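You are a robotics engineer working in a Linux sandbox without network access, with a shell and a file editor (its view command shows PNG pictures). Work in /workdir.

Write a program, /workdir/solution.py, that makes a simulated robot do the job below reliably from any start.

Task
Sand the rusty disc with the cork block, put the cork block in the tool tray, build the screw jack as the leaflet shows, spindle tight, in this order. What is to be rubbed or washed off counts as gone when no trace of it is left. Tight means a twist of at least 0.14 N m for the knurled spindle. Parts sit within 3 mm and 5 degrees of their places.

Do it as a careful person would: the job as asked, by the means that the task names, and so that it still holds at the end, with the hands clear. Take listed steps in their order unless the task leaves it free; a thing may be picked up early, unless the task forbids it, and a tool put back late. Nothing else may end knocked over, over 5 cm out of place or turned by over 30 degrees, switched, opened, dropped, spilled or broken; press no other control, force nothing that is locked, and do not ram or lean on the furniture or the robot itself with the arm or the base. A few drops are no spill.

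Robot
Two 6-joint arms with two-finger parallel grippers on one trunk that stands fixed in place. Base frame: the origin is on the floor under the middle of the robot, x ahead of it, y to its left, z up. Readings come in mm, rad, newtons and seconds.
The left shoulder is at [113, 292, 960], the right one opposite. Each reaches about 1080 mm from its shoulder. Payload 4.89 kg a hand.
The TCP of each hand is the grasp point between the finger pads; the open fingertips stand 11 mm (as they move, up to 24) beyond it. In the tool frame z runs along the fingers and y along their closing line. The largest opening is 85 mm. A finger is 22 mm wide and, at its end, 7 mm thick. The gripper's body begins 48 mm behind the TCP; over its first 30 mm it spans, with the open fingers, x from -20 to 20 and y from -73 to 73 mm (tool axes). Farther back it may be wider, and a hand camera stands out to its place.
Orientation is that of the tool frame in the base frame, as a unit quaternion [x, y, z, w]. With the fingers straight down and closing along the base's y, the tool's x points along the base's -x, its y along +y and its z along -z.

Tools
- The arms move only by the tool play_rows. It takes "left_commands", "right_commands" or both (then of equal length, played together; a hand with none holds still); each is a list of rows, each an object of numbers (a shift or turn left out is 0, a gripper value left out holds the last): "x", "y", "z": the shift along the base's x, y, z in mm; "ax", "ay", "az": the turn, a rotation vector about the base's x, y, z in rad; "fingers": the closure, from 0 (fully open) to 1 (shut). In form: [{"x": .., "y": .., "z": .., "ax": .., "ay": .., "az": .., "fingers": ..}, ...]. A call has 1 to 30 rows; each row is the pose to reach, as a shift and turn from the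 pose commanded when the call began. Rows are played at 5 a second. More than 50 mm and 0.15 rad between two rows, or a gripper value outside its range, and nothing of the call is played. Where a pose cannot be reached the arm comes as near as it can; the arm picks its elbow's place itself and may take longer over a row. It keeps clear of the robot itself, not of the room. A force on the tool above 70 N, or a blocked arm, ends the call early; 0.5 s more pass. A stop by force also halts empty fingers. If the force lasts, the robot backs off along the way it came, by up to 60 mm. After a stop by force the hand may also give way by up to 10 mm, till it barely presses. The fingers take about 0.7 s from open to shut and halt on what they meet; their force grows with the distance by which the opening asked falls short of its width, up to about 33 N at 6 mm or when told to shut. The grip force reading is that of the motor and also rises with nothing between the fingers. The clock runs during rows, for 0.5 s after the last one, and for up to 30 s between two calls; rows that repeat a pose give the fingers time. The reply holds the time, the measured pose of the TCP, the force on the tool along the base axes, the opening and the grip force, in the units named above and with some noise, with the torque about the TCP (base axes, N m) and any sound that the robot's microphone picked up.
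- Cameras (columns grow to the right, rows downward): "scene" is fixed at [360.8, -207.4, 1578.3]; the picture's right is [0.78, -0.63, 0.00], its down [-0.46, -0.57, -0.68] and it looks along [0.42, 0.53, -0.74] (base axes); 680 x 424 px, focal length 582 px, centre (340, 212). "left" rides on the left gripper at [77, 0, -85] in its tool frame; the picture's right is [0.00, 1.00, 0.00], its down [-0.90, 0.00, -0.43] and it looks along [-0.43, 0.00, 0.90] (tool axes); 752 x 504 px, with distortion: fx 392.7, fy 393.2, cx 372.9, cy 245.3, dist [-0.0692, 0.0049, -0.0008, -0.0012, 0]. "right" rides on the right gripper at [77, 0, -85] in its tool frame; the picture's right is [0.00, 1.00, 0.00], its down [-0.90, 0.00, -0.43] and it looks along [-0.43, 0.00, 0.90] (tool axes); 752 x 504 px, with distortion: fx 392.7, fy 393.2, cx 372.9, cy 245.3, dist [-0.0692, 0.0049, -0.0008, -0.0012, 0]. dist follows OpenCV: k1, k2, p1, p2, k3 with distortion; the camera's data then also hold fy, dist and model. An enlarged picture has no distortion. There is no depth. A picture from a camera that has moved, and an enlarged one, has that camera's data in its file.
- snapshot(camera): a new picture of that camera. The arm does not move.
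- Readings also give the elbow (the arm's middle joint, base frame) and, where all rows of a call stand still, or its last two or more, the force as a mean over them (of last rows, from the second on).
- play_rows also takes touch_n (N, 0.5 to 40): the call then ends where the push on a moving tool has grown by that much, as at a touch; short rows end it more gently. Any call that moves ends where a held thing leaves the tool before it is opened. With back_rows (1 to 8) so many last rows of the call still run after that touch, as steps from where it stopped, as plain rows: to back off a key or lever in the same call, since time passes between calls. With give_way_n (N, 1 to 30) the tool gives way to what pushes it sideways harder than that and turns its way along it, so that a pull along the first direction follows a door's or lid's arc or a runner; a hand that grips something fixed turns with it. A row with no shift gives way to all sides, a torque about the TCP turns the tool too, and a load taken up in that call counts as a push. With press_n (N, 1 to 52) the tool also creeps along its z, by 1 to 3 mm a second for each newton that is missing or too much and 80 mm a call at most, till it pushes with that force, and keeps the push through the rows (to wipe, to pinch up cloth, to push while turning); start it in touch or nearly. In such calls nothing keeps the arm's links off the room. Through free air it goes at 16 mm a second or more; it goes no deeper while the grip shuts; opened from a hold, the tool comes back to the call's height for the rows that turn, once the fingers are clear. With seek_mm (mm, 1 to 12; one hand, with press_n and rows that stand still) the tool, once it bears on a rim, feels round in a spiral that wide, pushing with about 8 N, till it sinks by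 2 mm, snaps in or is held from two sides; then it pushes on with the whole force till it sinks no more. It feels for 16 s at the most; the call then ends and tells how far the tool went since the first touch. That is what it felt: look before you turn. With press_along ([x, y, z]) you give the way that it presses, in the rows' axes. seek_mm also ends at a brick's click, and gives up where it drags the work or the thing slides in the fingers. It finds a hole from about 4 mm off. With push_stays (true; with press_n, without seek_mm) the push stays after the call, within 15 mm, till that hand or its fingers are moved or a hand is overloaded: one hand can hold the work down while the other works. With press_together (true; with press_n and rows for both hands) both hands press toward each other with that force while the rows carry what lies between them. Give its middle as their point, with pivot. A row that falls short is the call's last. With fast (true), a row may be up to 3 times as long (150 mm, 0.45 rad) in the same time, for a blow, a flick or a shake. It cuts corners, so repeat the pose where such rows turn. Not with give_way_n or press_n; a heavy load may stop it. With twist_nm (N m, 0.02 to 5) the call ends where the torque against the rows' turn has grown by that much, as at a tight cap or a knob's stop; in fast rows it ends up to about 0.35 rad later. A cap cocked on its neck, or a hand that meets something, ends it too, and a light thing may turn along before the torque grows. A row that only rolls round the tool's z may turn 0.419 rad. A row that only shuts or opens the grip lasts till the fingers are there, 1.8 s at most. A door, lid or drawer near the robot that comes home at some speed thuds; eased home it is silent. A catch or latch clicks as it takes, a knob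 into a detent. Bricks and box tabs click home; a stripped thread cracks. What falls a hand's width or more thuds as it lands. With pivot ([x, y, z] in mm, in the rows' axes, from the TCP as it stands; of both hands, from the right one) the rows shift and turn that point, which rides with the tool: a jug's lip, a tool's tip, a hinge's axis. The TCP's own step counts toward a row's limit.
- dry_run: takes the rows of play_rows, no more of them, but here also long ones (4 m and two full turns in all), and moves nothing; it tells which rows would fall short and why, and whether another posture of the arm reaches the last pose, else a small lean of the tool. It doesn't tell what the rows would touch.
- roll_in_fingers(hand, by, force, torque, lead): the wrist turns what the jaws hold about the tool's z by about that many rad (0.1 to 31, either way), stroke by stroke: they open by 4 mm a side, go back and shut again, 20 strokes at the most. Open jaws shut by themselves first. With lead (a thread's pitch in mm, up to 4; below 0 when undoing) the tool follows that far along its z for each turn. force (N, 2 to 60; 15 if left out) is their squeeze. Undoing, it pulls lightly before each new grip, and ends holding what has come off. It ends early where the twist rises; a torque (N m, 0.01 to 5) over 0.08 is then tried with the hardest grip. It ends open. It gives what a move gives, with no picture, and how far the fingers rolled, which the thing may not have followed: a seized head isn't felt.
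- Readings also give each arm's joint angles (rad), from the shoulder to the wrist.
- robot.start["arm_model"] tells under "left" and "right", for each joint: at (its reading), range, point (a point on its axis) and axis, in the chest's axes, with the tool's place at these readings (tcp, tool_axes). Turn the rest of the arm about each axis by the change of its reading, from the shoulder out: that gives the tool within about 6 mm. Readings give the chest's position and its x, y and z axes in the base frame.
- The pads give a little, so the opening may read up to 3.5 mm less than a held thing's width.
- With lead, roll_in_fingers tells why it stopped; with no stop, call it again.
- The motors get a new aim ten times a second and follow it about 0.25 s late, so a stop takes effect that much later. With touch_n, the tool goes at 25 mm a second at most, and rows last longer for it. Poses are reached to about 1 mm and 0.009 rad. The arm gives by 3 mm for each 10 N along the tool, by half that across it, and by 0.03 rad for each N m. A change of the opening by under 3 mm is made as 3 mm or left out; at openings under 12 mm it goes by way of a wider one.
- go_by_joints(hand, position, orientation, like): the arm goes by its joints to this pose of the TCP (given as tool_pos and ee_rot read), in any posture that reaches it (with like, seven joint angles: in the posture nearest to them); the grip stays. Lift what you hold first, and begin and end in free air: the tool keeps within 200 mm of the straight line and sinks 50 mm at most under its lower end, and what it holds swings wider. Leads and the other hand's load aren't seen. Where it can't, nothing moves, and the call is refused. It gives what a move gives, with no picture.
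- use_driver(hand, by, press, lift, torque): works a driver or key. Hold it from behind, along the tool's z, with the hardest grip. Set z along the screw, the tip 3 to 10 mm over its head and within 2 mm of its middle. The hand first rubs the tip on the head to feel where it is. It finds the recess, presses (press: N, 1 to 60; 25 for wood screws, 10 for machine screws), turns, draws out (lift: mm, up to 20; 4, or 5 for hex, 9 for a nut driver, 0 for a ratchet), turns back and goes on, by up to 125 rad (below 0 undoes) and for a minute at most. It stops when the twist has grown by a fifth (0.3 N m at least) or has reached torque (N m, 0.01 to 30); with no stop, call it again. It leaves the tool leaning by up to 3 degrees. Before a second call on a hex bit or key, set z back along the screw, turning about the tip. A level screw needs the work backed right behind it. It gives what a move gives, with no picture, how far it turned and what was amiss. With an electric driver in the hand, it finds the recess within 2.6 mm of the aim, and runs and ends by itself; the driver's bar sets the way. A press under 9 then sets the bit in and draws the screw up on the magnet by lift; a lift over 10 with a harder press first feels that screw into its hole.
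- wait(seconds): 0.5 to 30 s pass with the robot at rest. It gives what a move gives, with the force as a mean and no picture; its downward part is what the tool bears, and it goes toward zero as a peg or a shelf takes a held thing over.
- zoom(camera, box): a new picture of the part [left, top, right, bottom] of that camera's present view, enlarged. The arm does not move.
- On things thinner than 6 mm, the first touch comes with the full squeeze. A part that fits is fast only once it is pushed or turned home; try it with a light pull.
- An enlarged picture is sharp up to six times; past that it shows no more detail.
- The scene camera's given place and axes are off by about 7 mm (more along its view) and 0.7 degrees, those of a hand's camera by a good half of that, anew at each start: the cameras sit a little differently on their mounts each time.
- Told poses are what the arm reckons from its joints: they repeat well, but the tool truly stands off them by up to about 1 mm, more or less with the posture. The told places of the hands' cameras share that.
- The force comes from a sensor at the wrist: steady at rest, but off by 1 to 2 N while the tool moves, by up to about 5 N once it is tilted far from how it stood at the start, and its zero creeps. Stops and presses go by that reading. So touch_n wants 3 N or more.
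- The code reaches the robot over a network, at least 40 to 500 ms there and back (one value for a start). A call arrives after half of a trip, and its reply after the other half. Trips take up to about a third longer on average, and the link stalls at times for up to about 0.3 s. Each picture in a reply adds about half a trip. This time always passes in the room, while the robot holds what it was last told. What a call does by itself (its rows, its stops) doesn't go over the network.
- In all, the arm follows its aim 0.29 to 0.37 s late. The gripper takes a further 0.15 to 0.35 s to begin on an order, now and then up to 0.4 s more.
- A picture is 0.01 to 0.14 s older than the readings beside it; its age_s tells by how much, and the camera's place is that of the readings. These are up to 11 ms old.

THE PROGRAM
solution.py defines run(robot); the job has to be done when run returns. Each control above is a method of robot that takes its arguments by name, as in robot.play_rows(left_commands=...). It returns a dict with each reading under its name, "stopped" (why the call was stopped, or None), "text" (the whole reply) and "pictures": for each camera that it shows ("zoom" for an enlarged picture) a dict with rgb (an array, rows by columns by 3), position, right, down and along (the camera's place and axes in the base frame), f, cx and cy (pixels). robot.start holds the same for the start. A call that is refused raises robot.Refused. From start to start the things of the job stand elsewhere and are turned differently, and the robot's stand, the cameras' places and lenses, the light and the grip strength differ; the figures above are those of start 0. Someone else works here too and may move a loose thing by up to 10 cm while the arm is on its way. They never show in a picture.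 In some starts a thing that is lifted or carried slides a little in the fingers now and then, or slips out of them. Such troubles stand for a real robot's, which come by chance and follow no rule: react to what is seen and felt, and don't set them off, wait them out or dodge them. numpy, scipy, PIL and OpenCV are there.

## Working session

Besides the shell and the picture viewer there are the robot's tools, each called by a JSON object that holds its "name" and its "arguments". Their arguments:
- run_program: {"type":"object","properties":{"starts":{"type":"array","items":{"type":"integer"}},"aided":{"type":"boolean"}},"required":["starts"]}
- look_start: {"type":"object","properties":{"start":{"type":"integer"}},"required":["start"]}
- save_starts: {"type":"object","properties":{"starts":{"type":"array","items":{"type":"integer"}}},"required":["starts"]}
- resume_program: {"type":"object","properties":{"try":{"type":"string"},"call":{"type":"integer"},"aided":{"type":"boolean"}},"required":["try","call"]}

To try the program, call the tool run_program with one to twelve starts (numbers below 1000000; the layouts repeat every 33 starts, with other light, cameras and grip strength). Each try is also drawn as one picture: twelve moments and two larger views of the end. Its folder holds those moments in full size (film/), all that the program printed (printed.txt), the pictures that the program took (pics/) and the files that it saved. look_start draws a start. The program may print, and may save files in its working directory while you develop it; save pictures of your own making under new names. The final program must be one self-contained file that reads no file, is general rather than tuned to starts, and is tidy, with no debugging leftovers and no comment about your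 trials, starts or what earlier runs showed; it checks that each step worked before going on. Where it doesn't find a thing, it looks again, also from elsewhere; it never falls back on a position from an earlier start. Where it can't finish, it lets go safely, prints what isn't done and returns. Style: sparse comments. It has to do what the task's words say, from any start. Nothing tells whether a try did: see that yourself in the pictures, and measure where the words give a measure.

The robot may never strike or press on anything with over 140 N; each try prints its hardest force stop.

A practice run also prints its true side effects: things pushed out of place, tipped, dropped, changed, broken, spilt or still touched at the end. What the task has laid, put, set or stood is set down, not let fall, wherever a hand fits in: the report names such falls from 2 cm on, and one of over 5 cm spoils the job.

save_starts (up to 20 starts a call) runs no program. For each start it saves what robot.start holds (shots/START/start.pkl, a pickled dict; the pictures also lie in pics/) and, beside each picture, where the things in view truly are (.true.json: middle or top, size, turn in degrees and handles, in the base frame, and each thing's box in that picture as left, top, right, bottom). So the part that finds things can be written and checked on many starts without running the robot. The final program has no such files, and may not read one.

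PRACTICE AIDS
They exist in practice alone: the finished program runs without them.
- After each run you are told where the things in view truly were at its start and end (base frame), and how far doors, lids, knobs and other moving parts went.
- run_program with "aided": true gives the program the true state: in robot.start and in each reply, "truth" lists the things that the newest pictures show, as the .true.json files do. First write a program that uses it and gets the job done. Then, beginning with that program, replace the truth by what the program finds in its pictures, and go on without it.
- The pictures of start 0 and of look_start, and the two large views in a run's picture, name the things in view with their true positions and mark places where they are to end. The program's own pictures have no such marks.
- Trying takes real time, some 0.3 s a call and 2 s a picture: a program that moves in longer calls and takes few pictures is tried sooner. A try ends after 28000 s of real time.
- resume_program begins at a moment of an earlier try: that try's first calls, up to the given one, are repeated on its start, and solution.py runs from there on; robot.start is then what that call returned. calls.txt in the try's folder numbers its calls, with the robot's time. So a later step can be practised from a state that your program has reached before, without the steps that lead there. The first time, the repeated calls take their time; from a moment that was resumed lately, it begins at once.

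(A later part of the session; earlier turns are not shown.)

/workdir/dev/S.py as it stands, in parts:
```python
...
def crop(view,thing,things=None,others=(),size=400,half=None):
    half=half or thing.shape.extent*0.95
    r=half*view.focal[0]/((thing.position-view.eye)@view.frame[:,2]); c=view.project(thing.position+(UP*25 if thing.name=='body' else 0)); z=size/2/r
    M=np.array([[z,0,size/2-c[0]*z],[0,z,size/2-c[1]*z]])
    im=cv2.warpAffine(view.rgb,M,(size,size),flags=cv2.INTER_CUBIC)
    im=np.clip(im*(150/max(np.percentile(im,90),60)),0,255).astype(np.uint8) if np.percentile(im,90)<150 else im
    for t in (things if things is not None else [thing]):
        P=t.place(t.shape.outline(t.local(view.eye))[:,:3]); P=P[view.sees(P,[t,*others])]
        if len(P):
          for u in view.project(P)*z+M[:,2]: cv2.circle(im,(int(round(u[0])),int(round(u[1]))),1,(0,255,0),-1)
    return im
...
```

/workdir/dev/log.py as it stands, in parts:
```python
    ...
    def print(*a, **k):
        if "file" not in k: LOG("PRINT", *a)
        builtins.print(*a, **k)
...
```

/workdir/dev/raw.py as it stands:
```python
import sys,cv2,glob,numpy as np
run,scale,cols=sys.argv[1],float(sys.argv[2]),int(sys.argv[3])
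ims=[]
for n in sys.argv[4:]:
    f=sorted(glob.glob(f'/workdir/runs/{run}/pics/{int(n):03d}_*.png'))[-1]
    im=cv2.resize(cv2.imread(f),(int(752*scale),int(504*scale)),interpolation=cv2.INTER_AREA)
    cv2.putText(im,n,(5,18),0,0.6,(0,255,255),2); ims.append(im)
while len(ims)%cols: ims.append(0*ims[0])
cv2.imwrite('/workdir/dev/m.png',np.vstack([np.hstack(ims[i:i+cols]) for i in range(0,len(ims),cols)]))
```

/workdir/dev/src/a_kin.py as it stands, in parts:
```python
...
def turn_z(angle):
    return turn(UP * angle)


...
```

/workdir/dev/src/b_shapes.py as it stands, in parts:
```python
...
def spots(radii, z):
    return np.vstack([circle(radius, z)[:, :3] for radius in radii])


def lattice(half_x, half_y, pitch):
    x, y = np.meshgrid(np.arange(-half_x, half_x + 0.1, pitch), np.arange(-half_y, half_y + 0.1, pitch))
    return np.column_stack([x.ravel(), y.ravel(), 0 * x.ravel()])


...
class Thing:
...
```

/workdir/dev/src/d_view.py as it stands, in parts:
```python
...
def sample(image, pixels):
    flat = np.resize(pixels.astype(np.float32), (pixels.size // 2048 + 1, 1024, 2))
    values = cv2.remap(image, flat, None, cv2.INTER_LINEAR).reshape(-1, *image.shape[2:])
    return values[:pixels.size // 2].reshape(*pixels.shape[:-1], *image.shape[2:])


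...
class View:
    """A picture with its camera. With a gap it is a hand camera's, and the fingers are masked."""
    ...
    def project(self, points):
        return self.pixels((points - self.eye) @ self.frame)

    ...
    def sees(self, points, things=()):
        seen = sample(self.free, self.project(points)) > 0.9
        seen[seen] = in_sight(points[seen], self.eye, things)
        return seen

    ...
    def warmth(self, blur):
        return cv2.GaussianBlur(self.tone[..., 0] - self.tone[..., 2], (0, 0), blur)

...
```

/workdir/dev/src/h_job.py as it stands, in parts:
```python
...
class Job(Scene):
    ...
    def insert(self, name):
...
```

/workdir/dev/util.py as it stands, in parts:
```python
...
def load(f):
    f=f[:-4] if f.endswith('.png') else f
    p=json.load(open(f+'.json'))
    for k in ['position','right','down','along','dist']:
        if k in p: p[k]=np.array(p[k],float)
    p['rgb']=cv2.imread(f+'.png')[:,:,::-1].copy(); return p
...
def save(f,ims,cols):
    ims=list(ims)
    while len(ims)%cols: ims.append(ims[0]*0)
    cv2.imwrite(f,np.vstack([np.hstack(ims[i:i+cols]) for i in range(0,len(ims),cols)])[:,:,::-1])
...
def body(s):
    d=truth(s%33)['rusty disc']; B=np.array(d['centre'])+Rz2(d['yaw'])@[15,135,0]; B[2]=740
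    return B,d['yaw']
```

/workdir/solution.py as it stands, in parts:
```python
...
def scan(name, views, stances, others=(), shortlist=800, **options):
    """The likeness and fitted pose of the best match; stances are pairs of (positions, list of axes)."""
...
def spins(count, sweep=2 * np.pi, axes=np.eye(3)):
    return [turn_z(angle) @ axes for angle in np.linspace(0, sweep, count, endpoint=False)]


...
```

{"name": "run_program", "arguments": {"starts": [312,313,314,315,316,317,318,319,320,321,322,323]}}

```text
start 312: the program ran to its end; ended at 559 s after 200 calls; force stops 0; side effects: none; picture: runs/042_start312/film.png
truly, at the start (base frame, mm): cork block middle [738.0, 270.0, 756.0], turned -68.0 degrees; rusty disc middle [855.0, 275.0, 763.0], turned 0.0 degrees; tool tray top [825.0, 148.0, 744.0], turned -93.0 degrees; thrust ring middle [813.0, 586.0, 773.0], turned -92.0 degrees; jack saddle middle [700.0, 488.0, 754.0], turned -110.0 degrees; knurled spindle middle [740.0, 335.0, 762.0], turned 90.0 degrees; vice screw bar middle [480.0, 685.0, 846.0], turned to 0.0 degrees (shut 0.0, open 200.0); vice jaw middle [480.0, 760.0, 870.0], slid to 0.0 (shut 0.0, open 80.0); tool tray middle [825.0, 148.0, 747.0], turned -93.0 degrees
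truly, at the end (base frame, mm): cork block middle [823.0, 147.0, 760.0], turned 177.0 degrees; rusty disc middle [871.0, 410.0, 871.0], turned 15.0 degrees; tool tray top [825.0, 148.0, 744.0], turned -93.0 degrees; thrust ring middle [870.0, 410.0, 838.0], turned -107.0 degrees; jack saddle middle [870.0, 410.0, 857.0], turned -110.0 degrees; knurled spindle middle [870.0, 410.0, 826.0], turned -175.0 degrees; jack leaflet middle [1028.0, 360.0, 873.0], turned -95.0 degrees; tool tray middle [825.0, 148.0, 747.0], turned -93.0 degrees
truly, parts that move: vice screw bar turns from 0 (shut) to 200 (open) degrees: 0 at the start, 0 to 0 on the way, 0 at the end; vice jaw slides from 0 (shut) to 80 (open) mm: 0 at the start, 0 to 0 on the way, 0 at the end; bottom left small parts cabinet drawer slides from 0 (shut) to 125 (open) mm: 0 at the start, 0 to 0 on the way, 0 at the end; second tool cabinet drawer slides from 0 (shut) to 375 (open) mm: 0 at the start, 0 to 0 on the way, 0 at the end; top tool cabinet drawer slides from 0 (shut) to 375 (open) mm: 0 at the start, 0 to 0 on the way, 0 at the end
The job is done.

start 313: the program ran to its end; ended at 635 s after 253 calls; force stops 0; side effects: none; picture: runs/042_start313/film.png
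truly, at the start (base frame, mm): cork block middle [681.0, 217.0, 756.0], turned -16.0 degrees; rusty disc middle [805.0, 175.0, 763.0], turned 0.0 degrees; tool tray top [677.0, 95.0, 744.0], turned 179.0 degrees; thrust ring middle [747.0, 479.0, 773.0], turned -90.0 degrees; jack saddle middle [694.0, 339.0, 754.0], turned -92.0 degrees; knurled spindle middle [643.0, 473.0, 760.0], turned 41.0 degrees; vice screw bar middle [430.0, 585.0, 846.0], turned to 0.0 degrees (shut 0.0, open 200.0); vice jaw middle [430.0, 660.0, 870.0], slid to 0.0 (shut 0.0, open 80.0); tool tray middle [677.0, 95.0, 747.0], turned 179.0 degrees
truly, at the end (base frame, mm): cork block middle [676.0, 96.0, 760.0], turned -91.0 degrees; rusty disc middle [819.0, 309.0, 871.0], turned 15.0 degrees; tool tray top [677.0, 95.0, 744.0], turned 179.0 degrees; thrust ring middle [820.0, 310.0, 838.0], turned -120.0 degrees; jack saddle middle [820.0, 310.0, 857.0], turned 139.0 degrees; knurled spindle middle [820.0, 310.0, 826.0], turned 73.0 degrees; jack leaflet middle [970.0, 229.0, 873.0], turned -95.0 degrees; tool tray middle [677.0, 95.0, 747.0], turned 179.0 degrees
truly, parts that move: vice screw bar turns from 0 (shut) to 200 (open) degrees: 0 at the start, 0 to 0 on the way, 0 at the end; vice jaw slides from 0 (shut) to 80 (open) mm: 0 at the start, 0 to 0 on the way, 0 at the end
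Setback: the saddle slipped out of the fingers
Setback: the saddle did not go into its place
The job is done.

start 314: the program ran to its end; ended at 564 s after 196 calls; force stops 0; side effects: none; picture: runs/042_start314/film.png
truly, at the start (base frame, mm): cork block middle [649.0, -368.0, 756.0], turned 46.0 degrees; rusty disc middle [658.0, -551.0, 763.0], turned -45.0 degrees; tool tray top [538.0, -535.0, 744.0], turned -44.0 degrees; thrust ring middle [841.0, -296.0, 773.0], turned -148.0 degrees; jack saddle middle [744.0, -388.0, 754.0], turned -83.0 degrees; knurled spindle middle [943.0, -225.0, 760.0], turned 89.0 degrees; tool tray middle [538.0, -535.0, 747.0], turned -44.0 degrees; vice screw bar middle [682.0, 4.0, 846.0], turned to 0.0 degrees (shut 0.0, open 200.0); vice jaw middle [735.0, 57.0, 870.0], slid to 0.0 (shut 0.0, open 80.0)
truly, at the end (base frame, mm): cork block middle [544.0, -538.0, 760.0], turned 47.0 degrees; rusty disc middle [765.0, -466.0, 871.0], turned -9.0 degrees; tool tray top [538.0, -535.0, 744.0], turned -44.0 degrees; thrust ring middle [764.0, -466.0, 838.0], turned -148.0 degrees; jack saddle middle [764.0, -466.0, 857.0], turned -98.0 degrees; knurled spindle middle [764.0, -466.0, 826.0], turned 33.0 degrees; jack leaflet middle [865.0, -603.0, 873.0], turned -135.0 degrees; tool tray middle [538.0, -535.0, 747.0], turned -44.0 degrees
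truly, parts that move: vice screw bar turns from 0 (shut) to 200 (open) degrees: 0 at the start, 0 to 0 on the way, 0 at the end; vice jaw slides from 0 (shut) to 80 (open) mm: 0 at the start, 0 to 0 on the way, 0 at the end
The job is done.

start 315: the program ran to its end; ended at 566 s after 198 calls; force stops 0; side effects: none; picture: runs/042_start315/film.png
truly, at the start (base frame, mm): cork block middle [725.0, 188.0, 756.0], turned 82.0 degrees; rusty disc middle [805.0, 125.0, 763.0], turned 0.0 degrees; tool tray top [699.0, 45.0, 744.0], turned -87.0 degrees; thrust ring middle [766.0, 421.0, 773.0], turned -96.0 degrees; jack saddle middle [662.0, 338.0, 754.0], turned 131.0 degrees; knurled spindle middle [627.0, 180.0, 760.0], turned 166.0 degrees; vice screw bar middle [430.0, 535.0, 846.0], turned to 0.0 degrees (shut 0.0, open 200.0); vice jaw middle [430.0, 610.0, 870.0], slid to 0.0 (shut 0.0, open 80.0); tool tray middle [699.0, 45.0, 747.0], turned -87.0 degrees; top tool cabinet drawer middle [769.0, -450.0, 872.0], slid to 0.0 (shut 0.0, open 375.0); second tool cabinet drawer middle [769.0, -450.0, 779.0], slid to 0.0 (shut 0.0, open 375.0)
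truly, at the end (base frame, mm): cork block middle [699.0, 42.0, 760.0], turned 3.0 degrees; rusty disc middle [820.0, 260.0, 871.0], turned 0.0 degrees; tool tray top [699.0, 45.0, 744.0], turned -87.0 degrees; thrust ring middle [820.0, 260.0, 838.0], turned -93.0 degrees; jack saddle middle [820.0, 260.0, 857.0], turned 106.0 degrees; knurled spindle middle [820.0, 260.0, 826.0], turned -130.0 degrees; jack leaflet middle [975.0, 240.0, 873.0], turned -90.0 degrees; tool tray middle [699.0, 45.0, 747.0], turned -87.0 degrees
truly, parts that move: vice screw bar turns from 0 (shut) to 200 (open) degrees: 0 at the start, 0 to 0 on the way, 0 at the end; vice jaw slides from 0 (shut) to 80 (open) mm: 0 at the start, 0 to 0 on the way, 0 at the end; top tool cabinet drawer slides from 0 (shut) to 375 (open) mm: 0 at the start, 0 to 0 on the way, 0 at the end; second tool cabinet drawer slides from 0 (shut) to 375 (open) mm: 0 at the start, 0 to 0 on the way, 0 at the end
The job is done.

start 316: the program ran to its end; ended at 600 s after 220 calls; force stops 0; side effects: none; picture: runs/042_start316/film.png
truly, at the start (base frame, mm): cork block middle [773.0, 282.0, 756.0], turned 94.0 degrees; rusty disc middle [855.0, 225.0, 763.0], turned 0.0 degrees; tool tray top [763.0, 105.0, 744.0], turned -98.0 degrees; thrust ring middle [775.0, 530.0, 773.0], turned -90.0 degrees; jack saddle middle [793.0, 374.0, 754.0], turned -92.0 degrees; knurled spindle middle [775.0, 586.0, 760.0], turned -169.0 degrees; vice screw bar middle [480.0, 635.0, 846.0], turned to 0.0 degrees (shut 0.0, open 200.0); vice jaw middle [480.0, 710.0, 870.0], slid to 0.0 (shut 0.0, open 80.0)
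truly, at the end (base frame, mm): cork block middle [766.0, 104.0, 760.0], turned -8.0 degrees; rusty disc middle [870.0, 360.0, 871.0], turned 0.0 degrees; tool tray top [763.0, 105.0, 744.0], turned -98.0 degrees; thrust ring middle [870.0, 360.0, 838.0], turned -120.0 degrees; jack saddle middle [870.0, 360.0, 857.0], turned -108.0 degrees; knurled spindle middle [870.0, 360.0, 826.0], turned -132.0 degrees; jack leaflet middle [1026.0, 303.0, 873.0], turned -92.0 degrees; tool tray middle [763.0, 105.0, 747.0], turned -98.0 degrees
truly, parts that move: vice screw bar turns from 0 (shut) to 200 (open) degrees: 0 at the start, 0 to 0 on the way, 0 at the end; vice jaw slides from 0 (shut) to 80 (open) mm: 0 at the start, 0 to 0 on the way, 0 at the end; bottom left small parts cabinet drawer slides from 0 (shut) to 125 (open) mm: 0 at the start, 0 to 0 on the way, 0 at the end
The job is done.

start 317: the program ran to its end; ended at 591 s after 230 calls; force stops 0; side effects: none; picture: runs/042_start317/film.png
truly, at the start (base frame, mm): cork block middle [779.0, 256.0, 756.0], turned -170.0 degrees; rusty disc middle [905.0, 225.0, 763.0], turned 0.0 degrees; tool tray top [852.0, 113.0, 744.0], turned -85.0 degrees; thrust ring middle [872.0, 523.0, 773.0], turned -77.0 degrees; jack saddle middle [722.0, 360.0, 754.0], turned -8.0 degrees; knurled spindle middle [930.0, 478.0, 762.0], turned 171.0 degrees; vice screw bar middle [530.0, 635.0, 846.0], turned to 0.0 degrees (shut 0.0, open 200.0); vice jaw middle [530.0, 710.0, 870.0], slid to 0.0 (shut 0.0, open 80.0); tool tray middle [852.0, 113.0, 747.0], turned -85.0 degrees; top tool cabinet drawer middle [869.0, -350.0, 872.0], slid to 0.0 (shut 0.0, open 375.0)
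truly, at the end (base frame, mm): cork block middle [851.0, 113.0, 760.0], turned -175.0 degrees; rusty disc middle [920.0, 360.0, 871.0], turned 13.0 degrees; tool tray top [852.0, 113.0, 744.0], turned -85.0 degrees; thrust ring middle [920.0, 360.0, 838.0], turned -92.0 degrees; jack saddle middle [920.0, 360.0, 857.0], turned 23.0 degrees; knurled spindle middle [920.0, 360.0, 826.0], turned 3.0 degrees; jack leaflet middle [1088.0, 384.0, 873.0], turned -93.0 degrees; tool tray middle [852.0, 113.0, 747.0], turned -85.0 degrees
truly, parts that move: vice screw bar turns from 0 (shut) to 200 (open) degrees: 0 at the start, 0 to 0 on the way, 0 at the end; vice jaw slides from 0 (shut) to 80 (open) mm: 0 at the start, 0 to 0 on the way, 0 at the end; top tool cabinet drawer slides from 0 (shut) to 375 (open) mm: 0 at the start, 0 to 0 on the way, 0 at the end; bottom left small parts cabinet drawer slides from 0 (shut) to 125 (open) mm: 0 at the start, 0 to 0 on the way, 0 at the end
Setback: the fingers did not close on the saddle
The job is done.

start 318: the program ran to its end; ended at 577 s after 221 calls; force stops 0; side effects: none; picture: runs/042_start318/film.png
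truly, at the start (base frame, mm): cork block middle [768.0, 143.0, 756.0], turned 64.0 degrees; rusty disc middle [855.0, 125.0, 763.0], turned 0.0 degrees; tool tray top [775.0, 18.0, 744.0], turned -83.0 degrees; thrust ring middle [825.0, 417.0, 773.0], turned -88.0 degrees; jack saddle middle [752.0, 318.0, 754.0], turned -36.0 degrees; knurled spindle middle [814.0, 514.0, 760.0], turned -10.0 degrees; vice screw bar middle [480.0, 535.0, 846.0], turned to 0.0 degrees (shut 0.0, open 200.0); vice jaw middle [480.0, 610.0, 870.0], slid to 0.0 (shut 0.0, open 80.0); tool tray middle [775.0, 18.0, 747.0], turned -83.0 degrees
truly, at the end (base frame, mm): cork block middle [773.0, 16.0, 760.0], turned 7.0 degrees; rusty disc middle [870.0, 259.0, 871.0], turned -3.0 degrees; tool tray top [775.0, 18.0, 744.0], turned -83.0 degrees; jack saddle middle [870.0, 260.0, 857.0], turned -65.0 degrees; knurled spindle middle [870.0, 260.0, 826.0], turned -124.0 degrees; jack leaflet middle [1030.0, 229.0, 873.0], turned -87.0 degrees; tool tray middle [775.0, 18.0, 747.0], turned -83.0 degrees; vice screw bar middle [480.0, 535.0, 846.0], turned to 0.0 degrees (shut 0.0, open 200.0)
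truly, parts that move: vice screw bar turns from 0 (shut) to 200 (open) degrees: 0 at the start, 0 to 0 on the way, 0 at the end; vice jaw slides from 0 (shut) to 80 (open) mm: 0 at the start, 0 to 0 on the way, 0 at the end; bottom left small parts cabinet drawer slides from 0 (shut) to 125 (open) mm: 0 at the start, 0 to 0 on the way, 0 at the end
The job is done.

start 319: the program ran to its end; ended at 507 s after 197 calls; force stops 0; side effects: none; picture: runs/042_start319/film.png
truly, at the start (base frame, mm): cork block middle [679.0, 273.0, 756.0], turned 33.0 degrees; rusty disc middle [805.0, 275.0, 763.0], turned 0.0 degrees; tool tray top [703.0, 152.0, 744.0], turned -82.0 degrees; thrust ring middle [754.0, 587.0, 773.0], turned -75.0 degrees; jack saddle middle [665.0, 653.0, 754.0], turned -30.0 degrees; knurled spindle middle [666.0, 415.0, 760.0], turned -128.0 degrees; vice screw bar middle [430.0, 685.0, 846.0], turned to 0.0 degrees (shut 0.0, open 200.0); tool tray middle [703.0, 152.0, 747.0], turned -82.0 degrees; top tool cabinet drawer middle [769.0, -300.0, 872.0], slid to 0.0 (shut 0.0, open 375.0); vice jaw middle [430.0, 760.0, 870.0], slid to 0.0 (shut 0.0, open 80.0); second tool cabinet drawer middle [769.0, -300.0, 779.0], slid to 0.0 (shut 0.0, open 375.0)
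truly, at the end (base frame, mm): cork block middle [705.0, 153.0, 760.0], turned 8.0 degrees; rusty disc middle [821.0, 410.0, 871.0], turned 15.0 degrees; tool tray top [703.0, 152.0, 744.0], turned -82.0 degrees; thrust ring middle [820.0, 410.0, 838.0], turned -90.0 degrees; jack saddle middle [820.0, 410.0, 857.0], turned -76.0 degrees; knurled spindle middle [820.0, 410.0, 826.0], turned -115.0 degrees; jack leaflet middle [974.0, 373.0, 873.0], turned -96.0 degrees; tool tray middle [703.0, 152.0, 747.0], turned -82.0 degrees
truly, parts that move: vice screw bar turns from 0 (shut) to 200 (open) degrees: 0 at the start, 0 to 0 on the way, 0 at the end; top tool cabinet drawer slides from 0 (shut) to 375 (open) mm: 0 at the start, 0 to 0 on the way, 0 at the end; vice jaw slides from 0 (shut) to 80 (open) mm: 0 at the start, 0 to 0 on the way, 0 at the end; second tool cabinet drawer slides from 0 (shut) to 375 (open) mm: 0 at the start, 0 to 0 on the way, 0 at the end
The job is done.

start 320: the program ran to its end; ended at 620 s after 209 calls; force stops 0; side effects: none; picture: runs/042_start320/film.png
truly, at the start (base frame, mm): cork block middle [683.0, 287.0, 756.0], turned -101.0 degrees; rusty disc middle [805.0, 225.0, 763.0], turned 0.0 degrees; tool tray top [743.0, 118.0, 744.0], turned -107.0 degrees; thrust ring middle [752.0, 530.0, 773.0], turned -76.0 degrees; jack saddle middle [682.0, 607.0, 754.0], turned 42.0 degrees; knurled spindle middle [749.0, 374.0, 762.0], turned -150.0 degrees; vice screw bar middle [430.0, 635.0, 846.0], turned to 0.0 degrees (shut 0.0, open 200.0); tool tray middle [743.0, 118.0, 747.0], turned -107.0 degrees; vice jaw middle [430.0, 710.0, 870.0], slid to 0.0 (shut 0.0, open 80.0)
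truly, at the end (base frame, mm): cork block middle [743.0, 118.0, 760.0], turned 163.0 degrees; rusty disc middle [820.0, 360.0, 871.0], turned 16.0 degrees; tool tray top [743.0, 118.0, 744.0], turned -107.0 degrees; thrust ring middle [820.0, 360.0, 838.0], turned -91.0 degrees; jack saddle middle [820.0, 360.0, 857.0], turned 27.0 degrees; knurled spindle middle [820.0, 360.0, 826.0], turned 154.0 degrees; jack leaflet middle [975.0, 399.0, 873.0], turned -91.0 degrees; tool tray middle [743.0, 118.0, 747.0], turned -107.0 degrees
truly, parts that move: vice screw bar turns from 0 (shut) to 200 (open) degrees: 0 at the start, 0 to 0 on the way, 0 at the end; vice jaw slides from 0 (shut) to 80 (open) mm: 0 at the start, 0 to 0 on the way, 0 at the end; bottom left small parts cabinet drawer slides from 0 (shut) to 125 (open) mm: 0 at the start, 0 to 0 on the way, 0 at the end; middle left small parts cabinet drawer slides from 0 (shut) to 125 (open) mm: 0 at the start, 0 to 0 on the way, 0 at the end
Setback: the fingers did not close on the saddle
The job is done.

start 321: the program ran to its end; ended at 605 s after 196 calls; force stops 0; side effects: none; picture: runs/042_start321/film.png
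truly, at the start (base frame, mm): cork block middle [761.0, 130.0, 756.0], turned -46.0 degrees; rusty disc middle [855.0, 125.0, 763.0], turned 0.0 degrees; tool tray top [825.0, 9.0, 744.0], turned -96.0 degrees; thrust ring middle [807.0, 428.0, 773.0], turned -111.0 degrees; jack saddle middle [779.0, 304.0, 754.0], turned 35.0 degrees; knurled spindle middle [791.0, 513.0, 760.0], turned 144.0 degrees; vice screw bar middle [480.0, 535.0, 846.0], turned to 0.0 degrees (shut 0.0, open 200.0); vice jaw middle [480.0, 610.0, 870.0], slid to 0.0 (shut 0.0, open 80.0)
truly, at the end (base frame, mm): cork block middle [824.0, 6.0, 760.0], turned 174.0 degrees; rusty disc middle [870.0, 260.0, 871.0], turned 0.0 degrees; tool tray top [825.0, 9.0, 744.0], turned -96.0 degrees; thrust ring middle [870.0, 260.0, 838.0], turned -111.0 degrees; jack saddle middle [870.0, 260.0, 857.0], turned 50.0 degrees; knurled spindle middle [870.0, 260.0, 826.0], turned -148.0 degrees; jack leaflet middle [1024.0, 226.0, 873.0], turned -92.0 degrees; tool tray middle [825.0, 9.0, 747.0], turned -96.0 degrees; vice screw bar middle [480.0, 535.0, 846.0], turned to 0.0 degrees (shut 0.0, open 200.0)
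truly, parts that move: vice screw bar turns from 0 (shut) to 200 (open) degrees: 0 at the start, 0 to 0 on the way, 0 at the end; vice jaw slides from 0 (shut) to 80 (open) mm: 0 at the start, 0 to 0 on the way, 0 at the end; top tool cabinet drawer slides from 0 (shut) to 375 (open) mm: 0 at the start, 0 to 0 on the way, 0 at the end; second tool cabinet drawer slides from 0 (shut) to 375 (open) mm: 0 at the start, 0 to 0 on the way, 0 at the end
The job is done.

start 322: the program ran to its end; ended at 560 s after 198 calls; force stops 0; side effects: none; picture: runs/042_start322/film.png
truly, at the start (base frame, mm): cork block middle [756.0, 173.0, 756.0], turned 137.0 degrees; rusty disc middle [855.0, 125.0, 763.0], turned 0.0 degrees; tool tray top [783.0, 9.0, 744.0], turned -103.0 degrees; thrust ring middle [775.0, 430.0, 773.0], turned -90.0 degrees; jack saddle middle [750.0, 313.0, 754.0], turned -23.0 degrees; knurled spindle middle [807.0, 500.0, 760.0], turned -130.0 degrees; vice screw bar middle [480.0, 535.0, 846.0], turned to 0.0 degrees (shut 0.0, open 200.0); vice jaw middle [480.0, 610.0, 870.0], slid to 0.0 (shut 0.0, open 80.0); tool tray middle [783.0, 9.0, 747.0], turned -103.0 degrees; top tool cabinet drawer middle [819.0, -450.0, 872.0], slid to 0.0 (shut 0.0, open 375.0)
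truly, at the end (base frame, mm): cork block middle [786.0, 8.0, 760.0], turned -13.0 degrees; rusty disc middle [869.0, 260.0, 871.0], turned 15.0 degrees; tool tray top [784.0, 9.0, 744.0], turned -103.0 degrees; thrust ring middle [870.0, 260.0, 838.0], turned -120.0 degrees; jack saddle middle [870.0, 260.0, 857.0], turned 8.0 degrees; knurled spindle middle [870.0, 260.0, 826.0], turned -147.0 degrees; jack leaflet middle [1024.0, 289.0, 873.0], turned -85.0 degrees; tool tray middle [784.0, 9.0, 747.0], turned -103.0 degrees; vice screw bar middle [480.0, 535.0, 846.0], turned to 0.0 degrees (shut 0.0, open 200.0)
truly, parts that move: vice screw bar turns from 0 (shut) to 200 (open) degrees: 0 at the start, 0 to 0 on the way, 0 at the end; vice jaw slides from 0 (shut) to 80 (open) mm: 0 at the start, 0 to 0 on the way, 0 at the end; top tool cabinet drawer slides from 0 (shut) to 375 (open) mm: 0 at the start, 0 to 0 on the way, 0 at the end; second tool cabinet drawer slides from 0 (shut) to 375 (open) mm: 0 at the start, 0 to 0 on the way, 0 at the end
The job is done.

start 323: the program ran to its end; ended at 584 s after 196 calls; force stops 0; side effects: none; picture: runs/042_start323/film.png
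truly, at the start (base frame, mm): cork block middle [683.0, 236.0, 756.0], turned 95.0 degrees; rusty disc middle [805.0, 125.0, 763.0], turned 0.0 degrees; tool tray top [727.0, 24.0, 744.0], turned -99.0 degrees; thrust ring middle [751.0, 428.0, 773.0], turned -87.0 degrees; jack saddle middle [698.0, 339.0, 754.0], turned -4.0 degrees; knurled spindle middle [734.0, 494.0, 760.0], turned 39.0 degrees; vice jaw middle [430.0, 610.0, 870.0], slid to 0.0 (shut 0.0, open 80.0); vice screw bar middle [430.0, 535.0, 846.0], turned to 0.0 degrees (shut 0.0, open 200.0); tool tray middle [727.0, 24.0, 747.0], turned -99.0 degrees
truly, at the end (base frame, mm): cork block middle [727.0, 24.0, 760.0], turned -9.0 degrees; rusty disc middle [820.0, 260.0, 871.0], turned 15.0 degrees; tool tray top [727.0, 24.0, 744.0], turned -99.0 degrees; thrust ring middle [820.0, 260.0, 838.0], turned -118.0 degrees; jack saddle middle [820.0, 260.0, 857.0], turned -34.0 degrees; knurled spindle middle [820.0, 260.0, 826.0], turned -165.0 degrees; jack leaflet middle [984.0, 287.0, 873.0], turned -93.0 degrees; tool tray middle [727.0, 24.0, 747.0], turned -99.0 degrees
truly, parts that move: vice jaw slides from 0 (shut) to 80 (open) mm: 0 at the start, 0 to 0 on the way, 0 at the end; vice screw bar turns from 0 (shut) to 200 (open) degrees: 0 at the start, 0 to 0 on the way, 0 at the end
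The job is done.
```

```bash
cd /workdir; cat > dev/t48.py <<'E'
import sys; sys.path.insert(0,'dev')
from S import *
ims=[]
def cut(f,p,half,label):
    v=View(load(f),85); im=crop(v,Thing('disc',p,np.eye(3)),things=[],size=280,half=half).copy()
    cv2.putText(im,label,(4,18),0,0.6,(255,255,0),2); return im
for s in range(312,324):
    B,yaw=util.body(s)
    fs=[f for f in sorted(glob.glob(f'runs/042_start{s}/pics/*.png')) if '/000_' not in f]
    ims.append(cut(fs[-2],B+[0,0,131],42,str(s)))
B,yaw=util.body(318); fs=[f for f in sorted(glob.glob(f'runs/042_start318/pics/*.png')) if '/000_' not in f]
ims.append(cut(fs[9],[855,125,766],42,'318 before'))
near=[f for f in fs[14:] if 185<np.linalg.norm(load(f)['position']-(B+[0,0,97.5]))<215]
print([f[-12:] for f in near])
for f in near[-5:-2]: ims.append(cut(f,B+[0,0,98],50,'318 '+f[-12:-9]))
save('dev/m.png',ims,4)
E
python3 dev/t48.py
```

```text
['100_left.png', '152_left.png', '154_left.png', '167_left.png', '169_left.png', '192_left.png', '194_left.png', '196_left.png', '231_left.png']
```

View /workdir/dev/m.png

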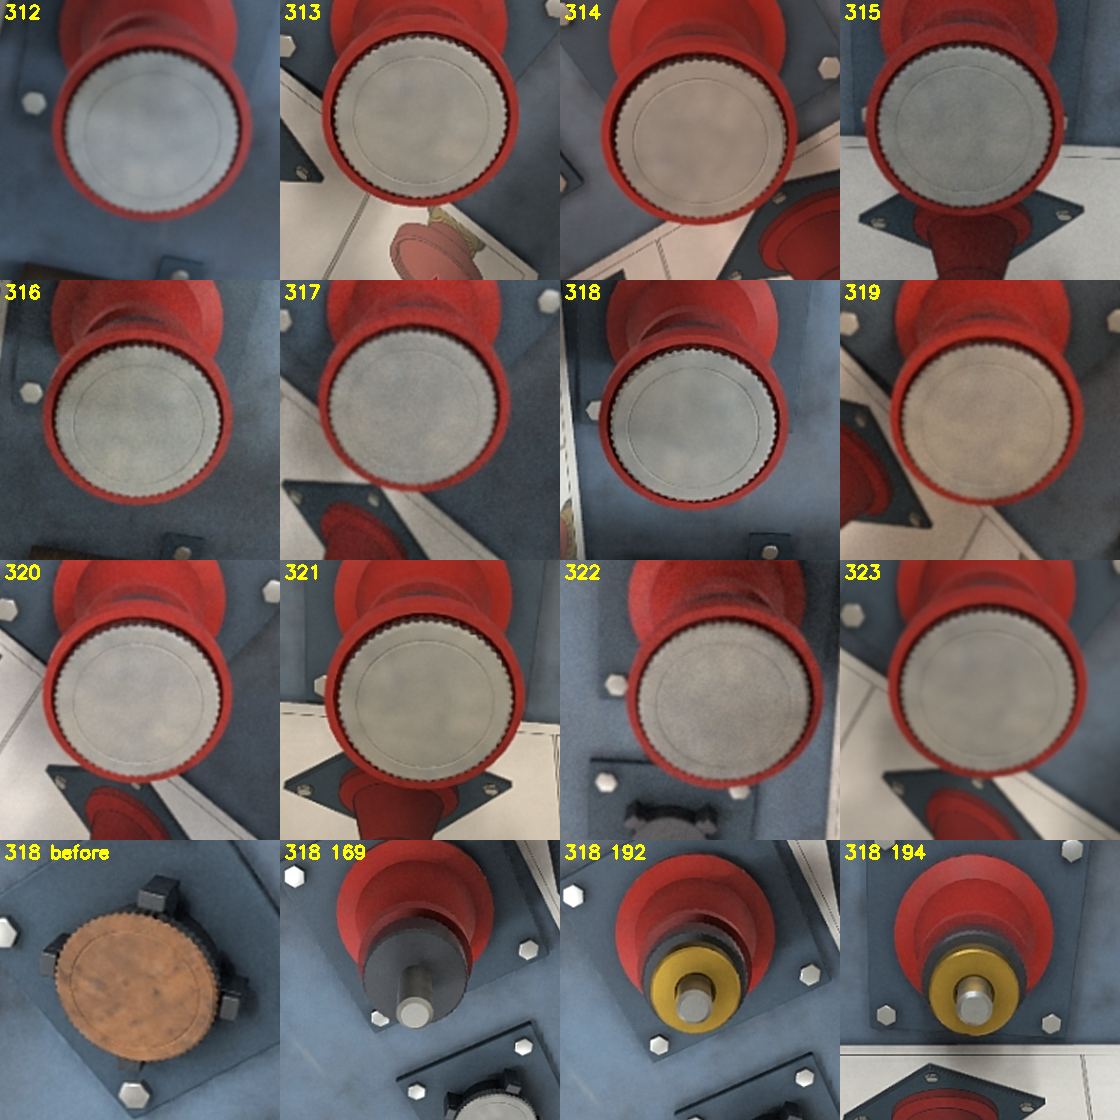

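```bash
cd /workdir; cat > dev/t49.py <<'E'
import sys; sys.path.insert(0,'dev')
from S import *
for s in range(312,324):
    B,yaw=util.body(s)
    fs=[f for f in sorted(glob.glob(f'runs/042_start{s}/pics/*.png')) if '/000_' not in f]
    v=View(load(fs[-2]),85); w=sample(v.warmth(1.5),v.project(B+[0,0,134.5]+spots(np.arange(2,17,2.5),0)))
    o=View(load(fs[9]),85); R=turn_z(np.radians(yaw))
    r=sample(o.warmth(1.5),o.project(B+R@[-15,-135,27]+spots(np.arange(2,15,2.5),0)))
    P=B+(lattice(20,80,4)+[150,0,80])@R.T; P=P[o.sees(P)]; t=sample(o.tone,o.project(P)); t=t[t[:,1]>np.percentile(t[:,1],70)]
    white=np.median(t[:,0]-t[:,2])
    print(s,'paper %.2f  before-paper %.2f  end-paper %.2f  spread %.2f'%(white,np.median(r)-white,np.median(w)-white,np.ptp(w)))
    if s in (313,317,320): print('    ',' '.join(os.path.basename(f)[:3] for f in fs[-26:]))
E
python3 dev/t49.py
```

```text
312 paper -0.03  before-paper 0.45  end-paper -0.03  spread 0.07
313 paper 0.13  before-paper 0.45  end-paper -0.01  spread 0.05
     196 205 207 209 218 220 222 224 226 234 237 245 249 251 253 262 264 273 275 277 280 282 284 286 288 290
314 paper 0.22  before-paper 0.45  end-paper -0.02  spread 0.07
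315 paper 0.04  before-paper 0.45  end-paper -0.01  spread 0.06
316 paper 0.06  before-paper 0.46  end-paper -0.01  spread 0.07
317 paper 0.09  before-paper 0.44  end-paper -0.02  spread 0.07
     162 171 173 183 185 187 198 200 202 204 213 215 224 227 229 237 239 249 251 253 255 257 259 262 264 266
318 paper 0.05  before-paper 0.45  end-paper -0.02  spread 0.08
319 paper 0.21  before-paper 0.47  end-paper 0.02  spread 0.08
320 paper 0.07  before-paper 0.47  end-paper 0.01  spread 0.08
     141 150 152 162 164 167 178 180 182 184 193 195 205 207 209 218 220 229 231 234 236 238 240 242 244 246
321 paper 0.15  before-paper 0.47  end-paper 0.00  spread 0.07
322 paper 0.12  before-paper 0.45  end-paper -0.02  spread 0.06
323 paper 0.13  before-paper 0.45  end-paper -0.01  spread 0.07
```

```bash
cd /workdir; python3 dev/raw.py 042_start313 0.4 4 226 234 237 245 249 251 253 264; cp dev/m.png /tmp/a.png;  python3 dev/raw.py 042_start317 0.4 4 204 213 215 224; cp dev/m.png /tmp/b.png; python3 dev/raw.py 042_start320 0.4 4 184 193 195 205; cp dev/m.png /tmp/c.png; python3 -c "
import cv2,numpy as np
cv2.imwrite('dev/m.png',np.vstack([cv2.imread(f'/tmp/{k}.png') for k in 'abc']))"; for s in 313 317 320; do ls runs/042_start$s/pics/*.png | sed 's/.*\///; s/_.*//' | tr '\n' ' '; echo; done
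```

```text
000 000 000 004 006 009 011 014 016 018 021 024 026 029 031 034 044 047 049 065 068 080 082 093 095 098 107 111 121 123 136 138 140 149 151 161 163 165 174 177 179 181 184 192 196 205 207 209 218 220 222 224 226 234 237 245 249 251 253 262 264 273 275 277 280 282 284 286 288 290 
000 000 000 004 006 009 011 014 016 018 022 025 027 030 032 035 045 048 050 064 066 079 081 092 094 097 106 109 116 118 122 131 133 143 146 158 160 162 171 173 183 185 187 198 200 202 204 213 215 224 227 229 237 239 249 251 253 255 257 259 262 264 266 
000 000 000 004 006 009 011 014 016 019 022 024 027 030 032 035 045 048 050 066 069 082 084 095 097 100 109 111 122 124 137 139 141 150 152 162 164 167 178 180 182 184 193 195 205 207 209 218 220 229 231 234 236 238 240 242 244 246 
```

View /workdir/dev/m.png

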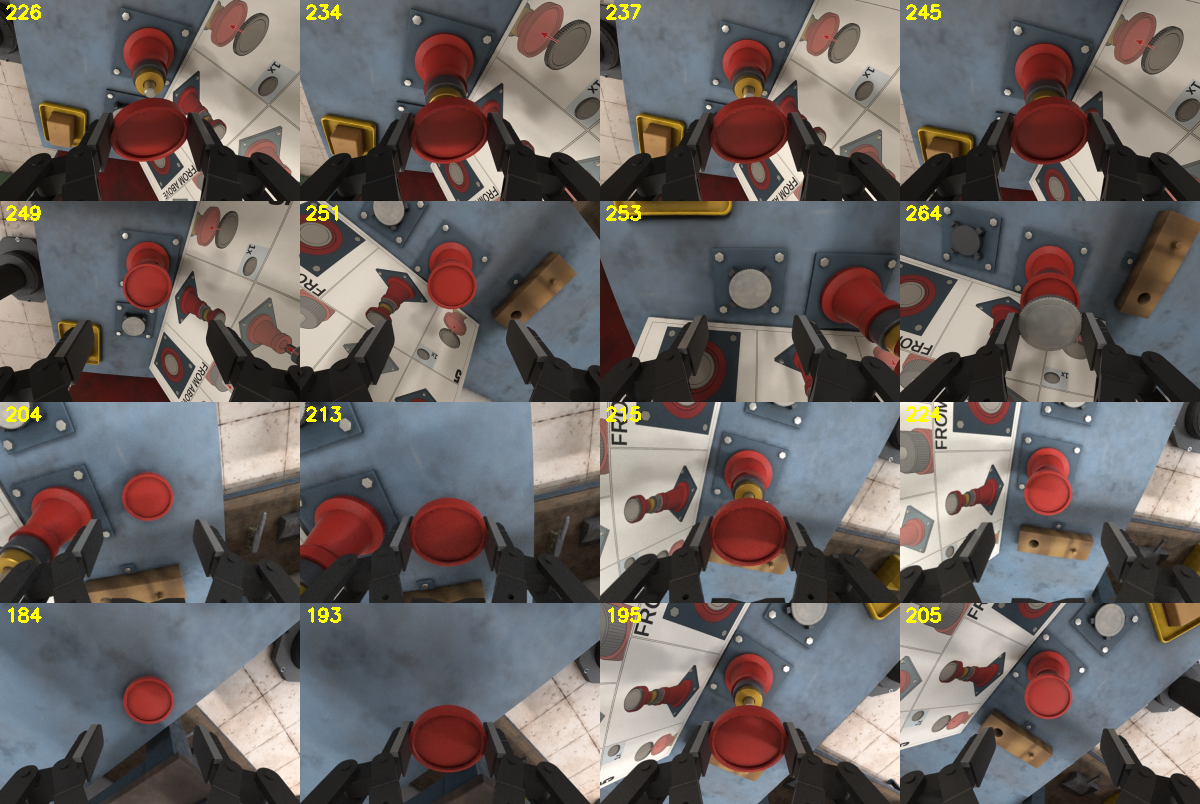

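```bash
cd /workdir; cmp solution.py runs/042_start323/solution.py && echo "same as tested"; grep -c LOG solution.py; cat > dev/t50.py <<'E'
import sys; sys.path.insert(0,'dev')
from S import *
for s,ns in ((317,(187,204)),(320,(167,184)),(313,(184,192,196,209))):
    B,_=util.body(s)
    for n in ns:
        v=View(load(f'runs/042_start{s}/pics/{n:03d}_left.png'),74)
        sc,t=scan('saddle',[v],[(B+lattice(140,340,4)+[-90,60,14],spins(1))])
        print(s,n,round(sc,2),t.position.round() if t else None)
E
python3 dev/t50.py; python3 dev/raw.py 042_start313 0.4 4 165 174 177 179 184 192 205 209
```

```text
same as tested
0
317 187 0.91 [720. 360. 749.]
317 204 0.91 [802. 356. 751.]
320 167 0.94 [680. 603. 748.]
320 184 0.93 [661. 689. 751.]
313 184 0.65 [665. 389. 751.]
313 192 0.39 [674. 406. 754.]
313 196 0.15 [783. 356. 755.]
313 209 0.89 [679. 411. 754.]
```

View /workdir/dev/m.png

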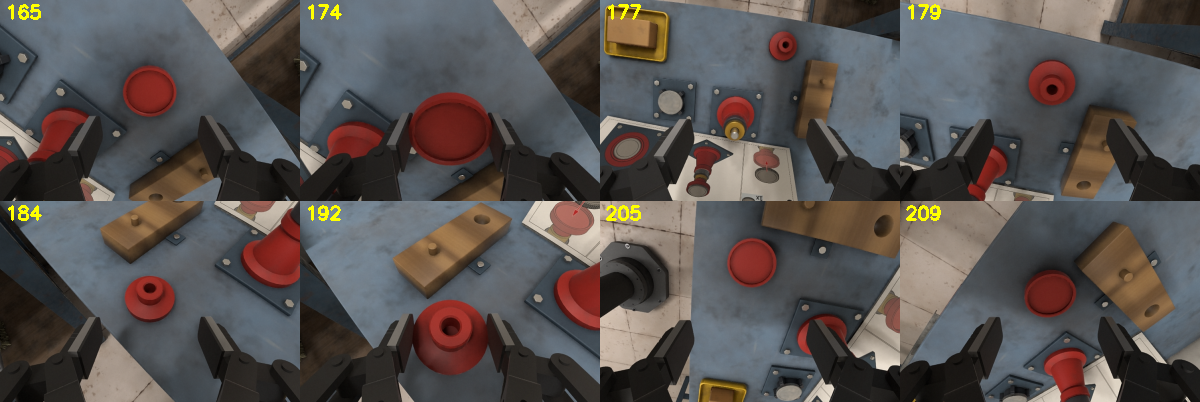

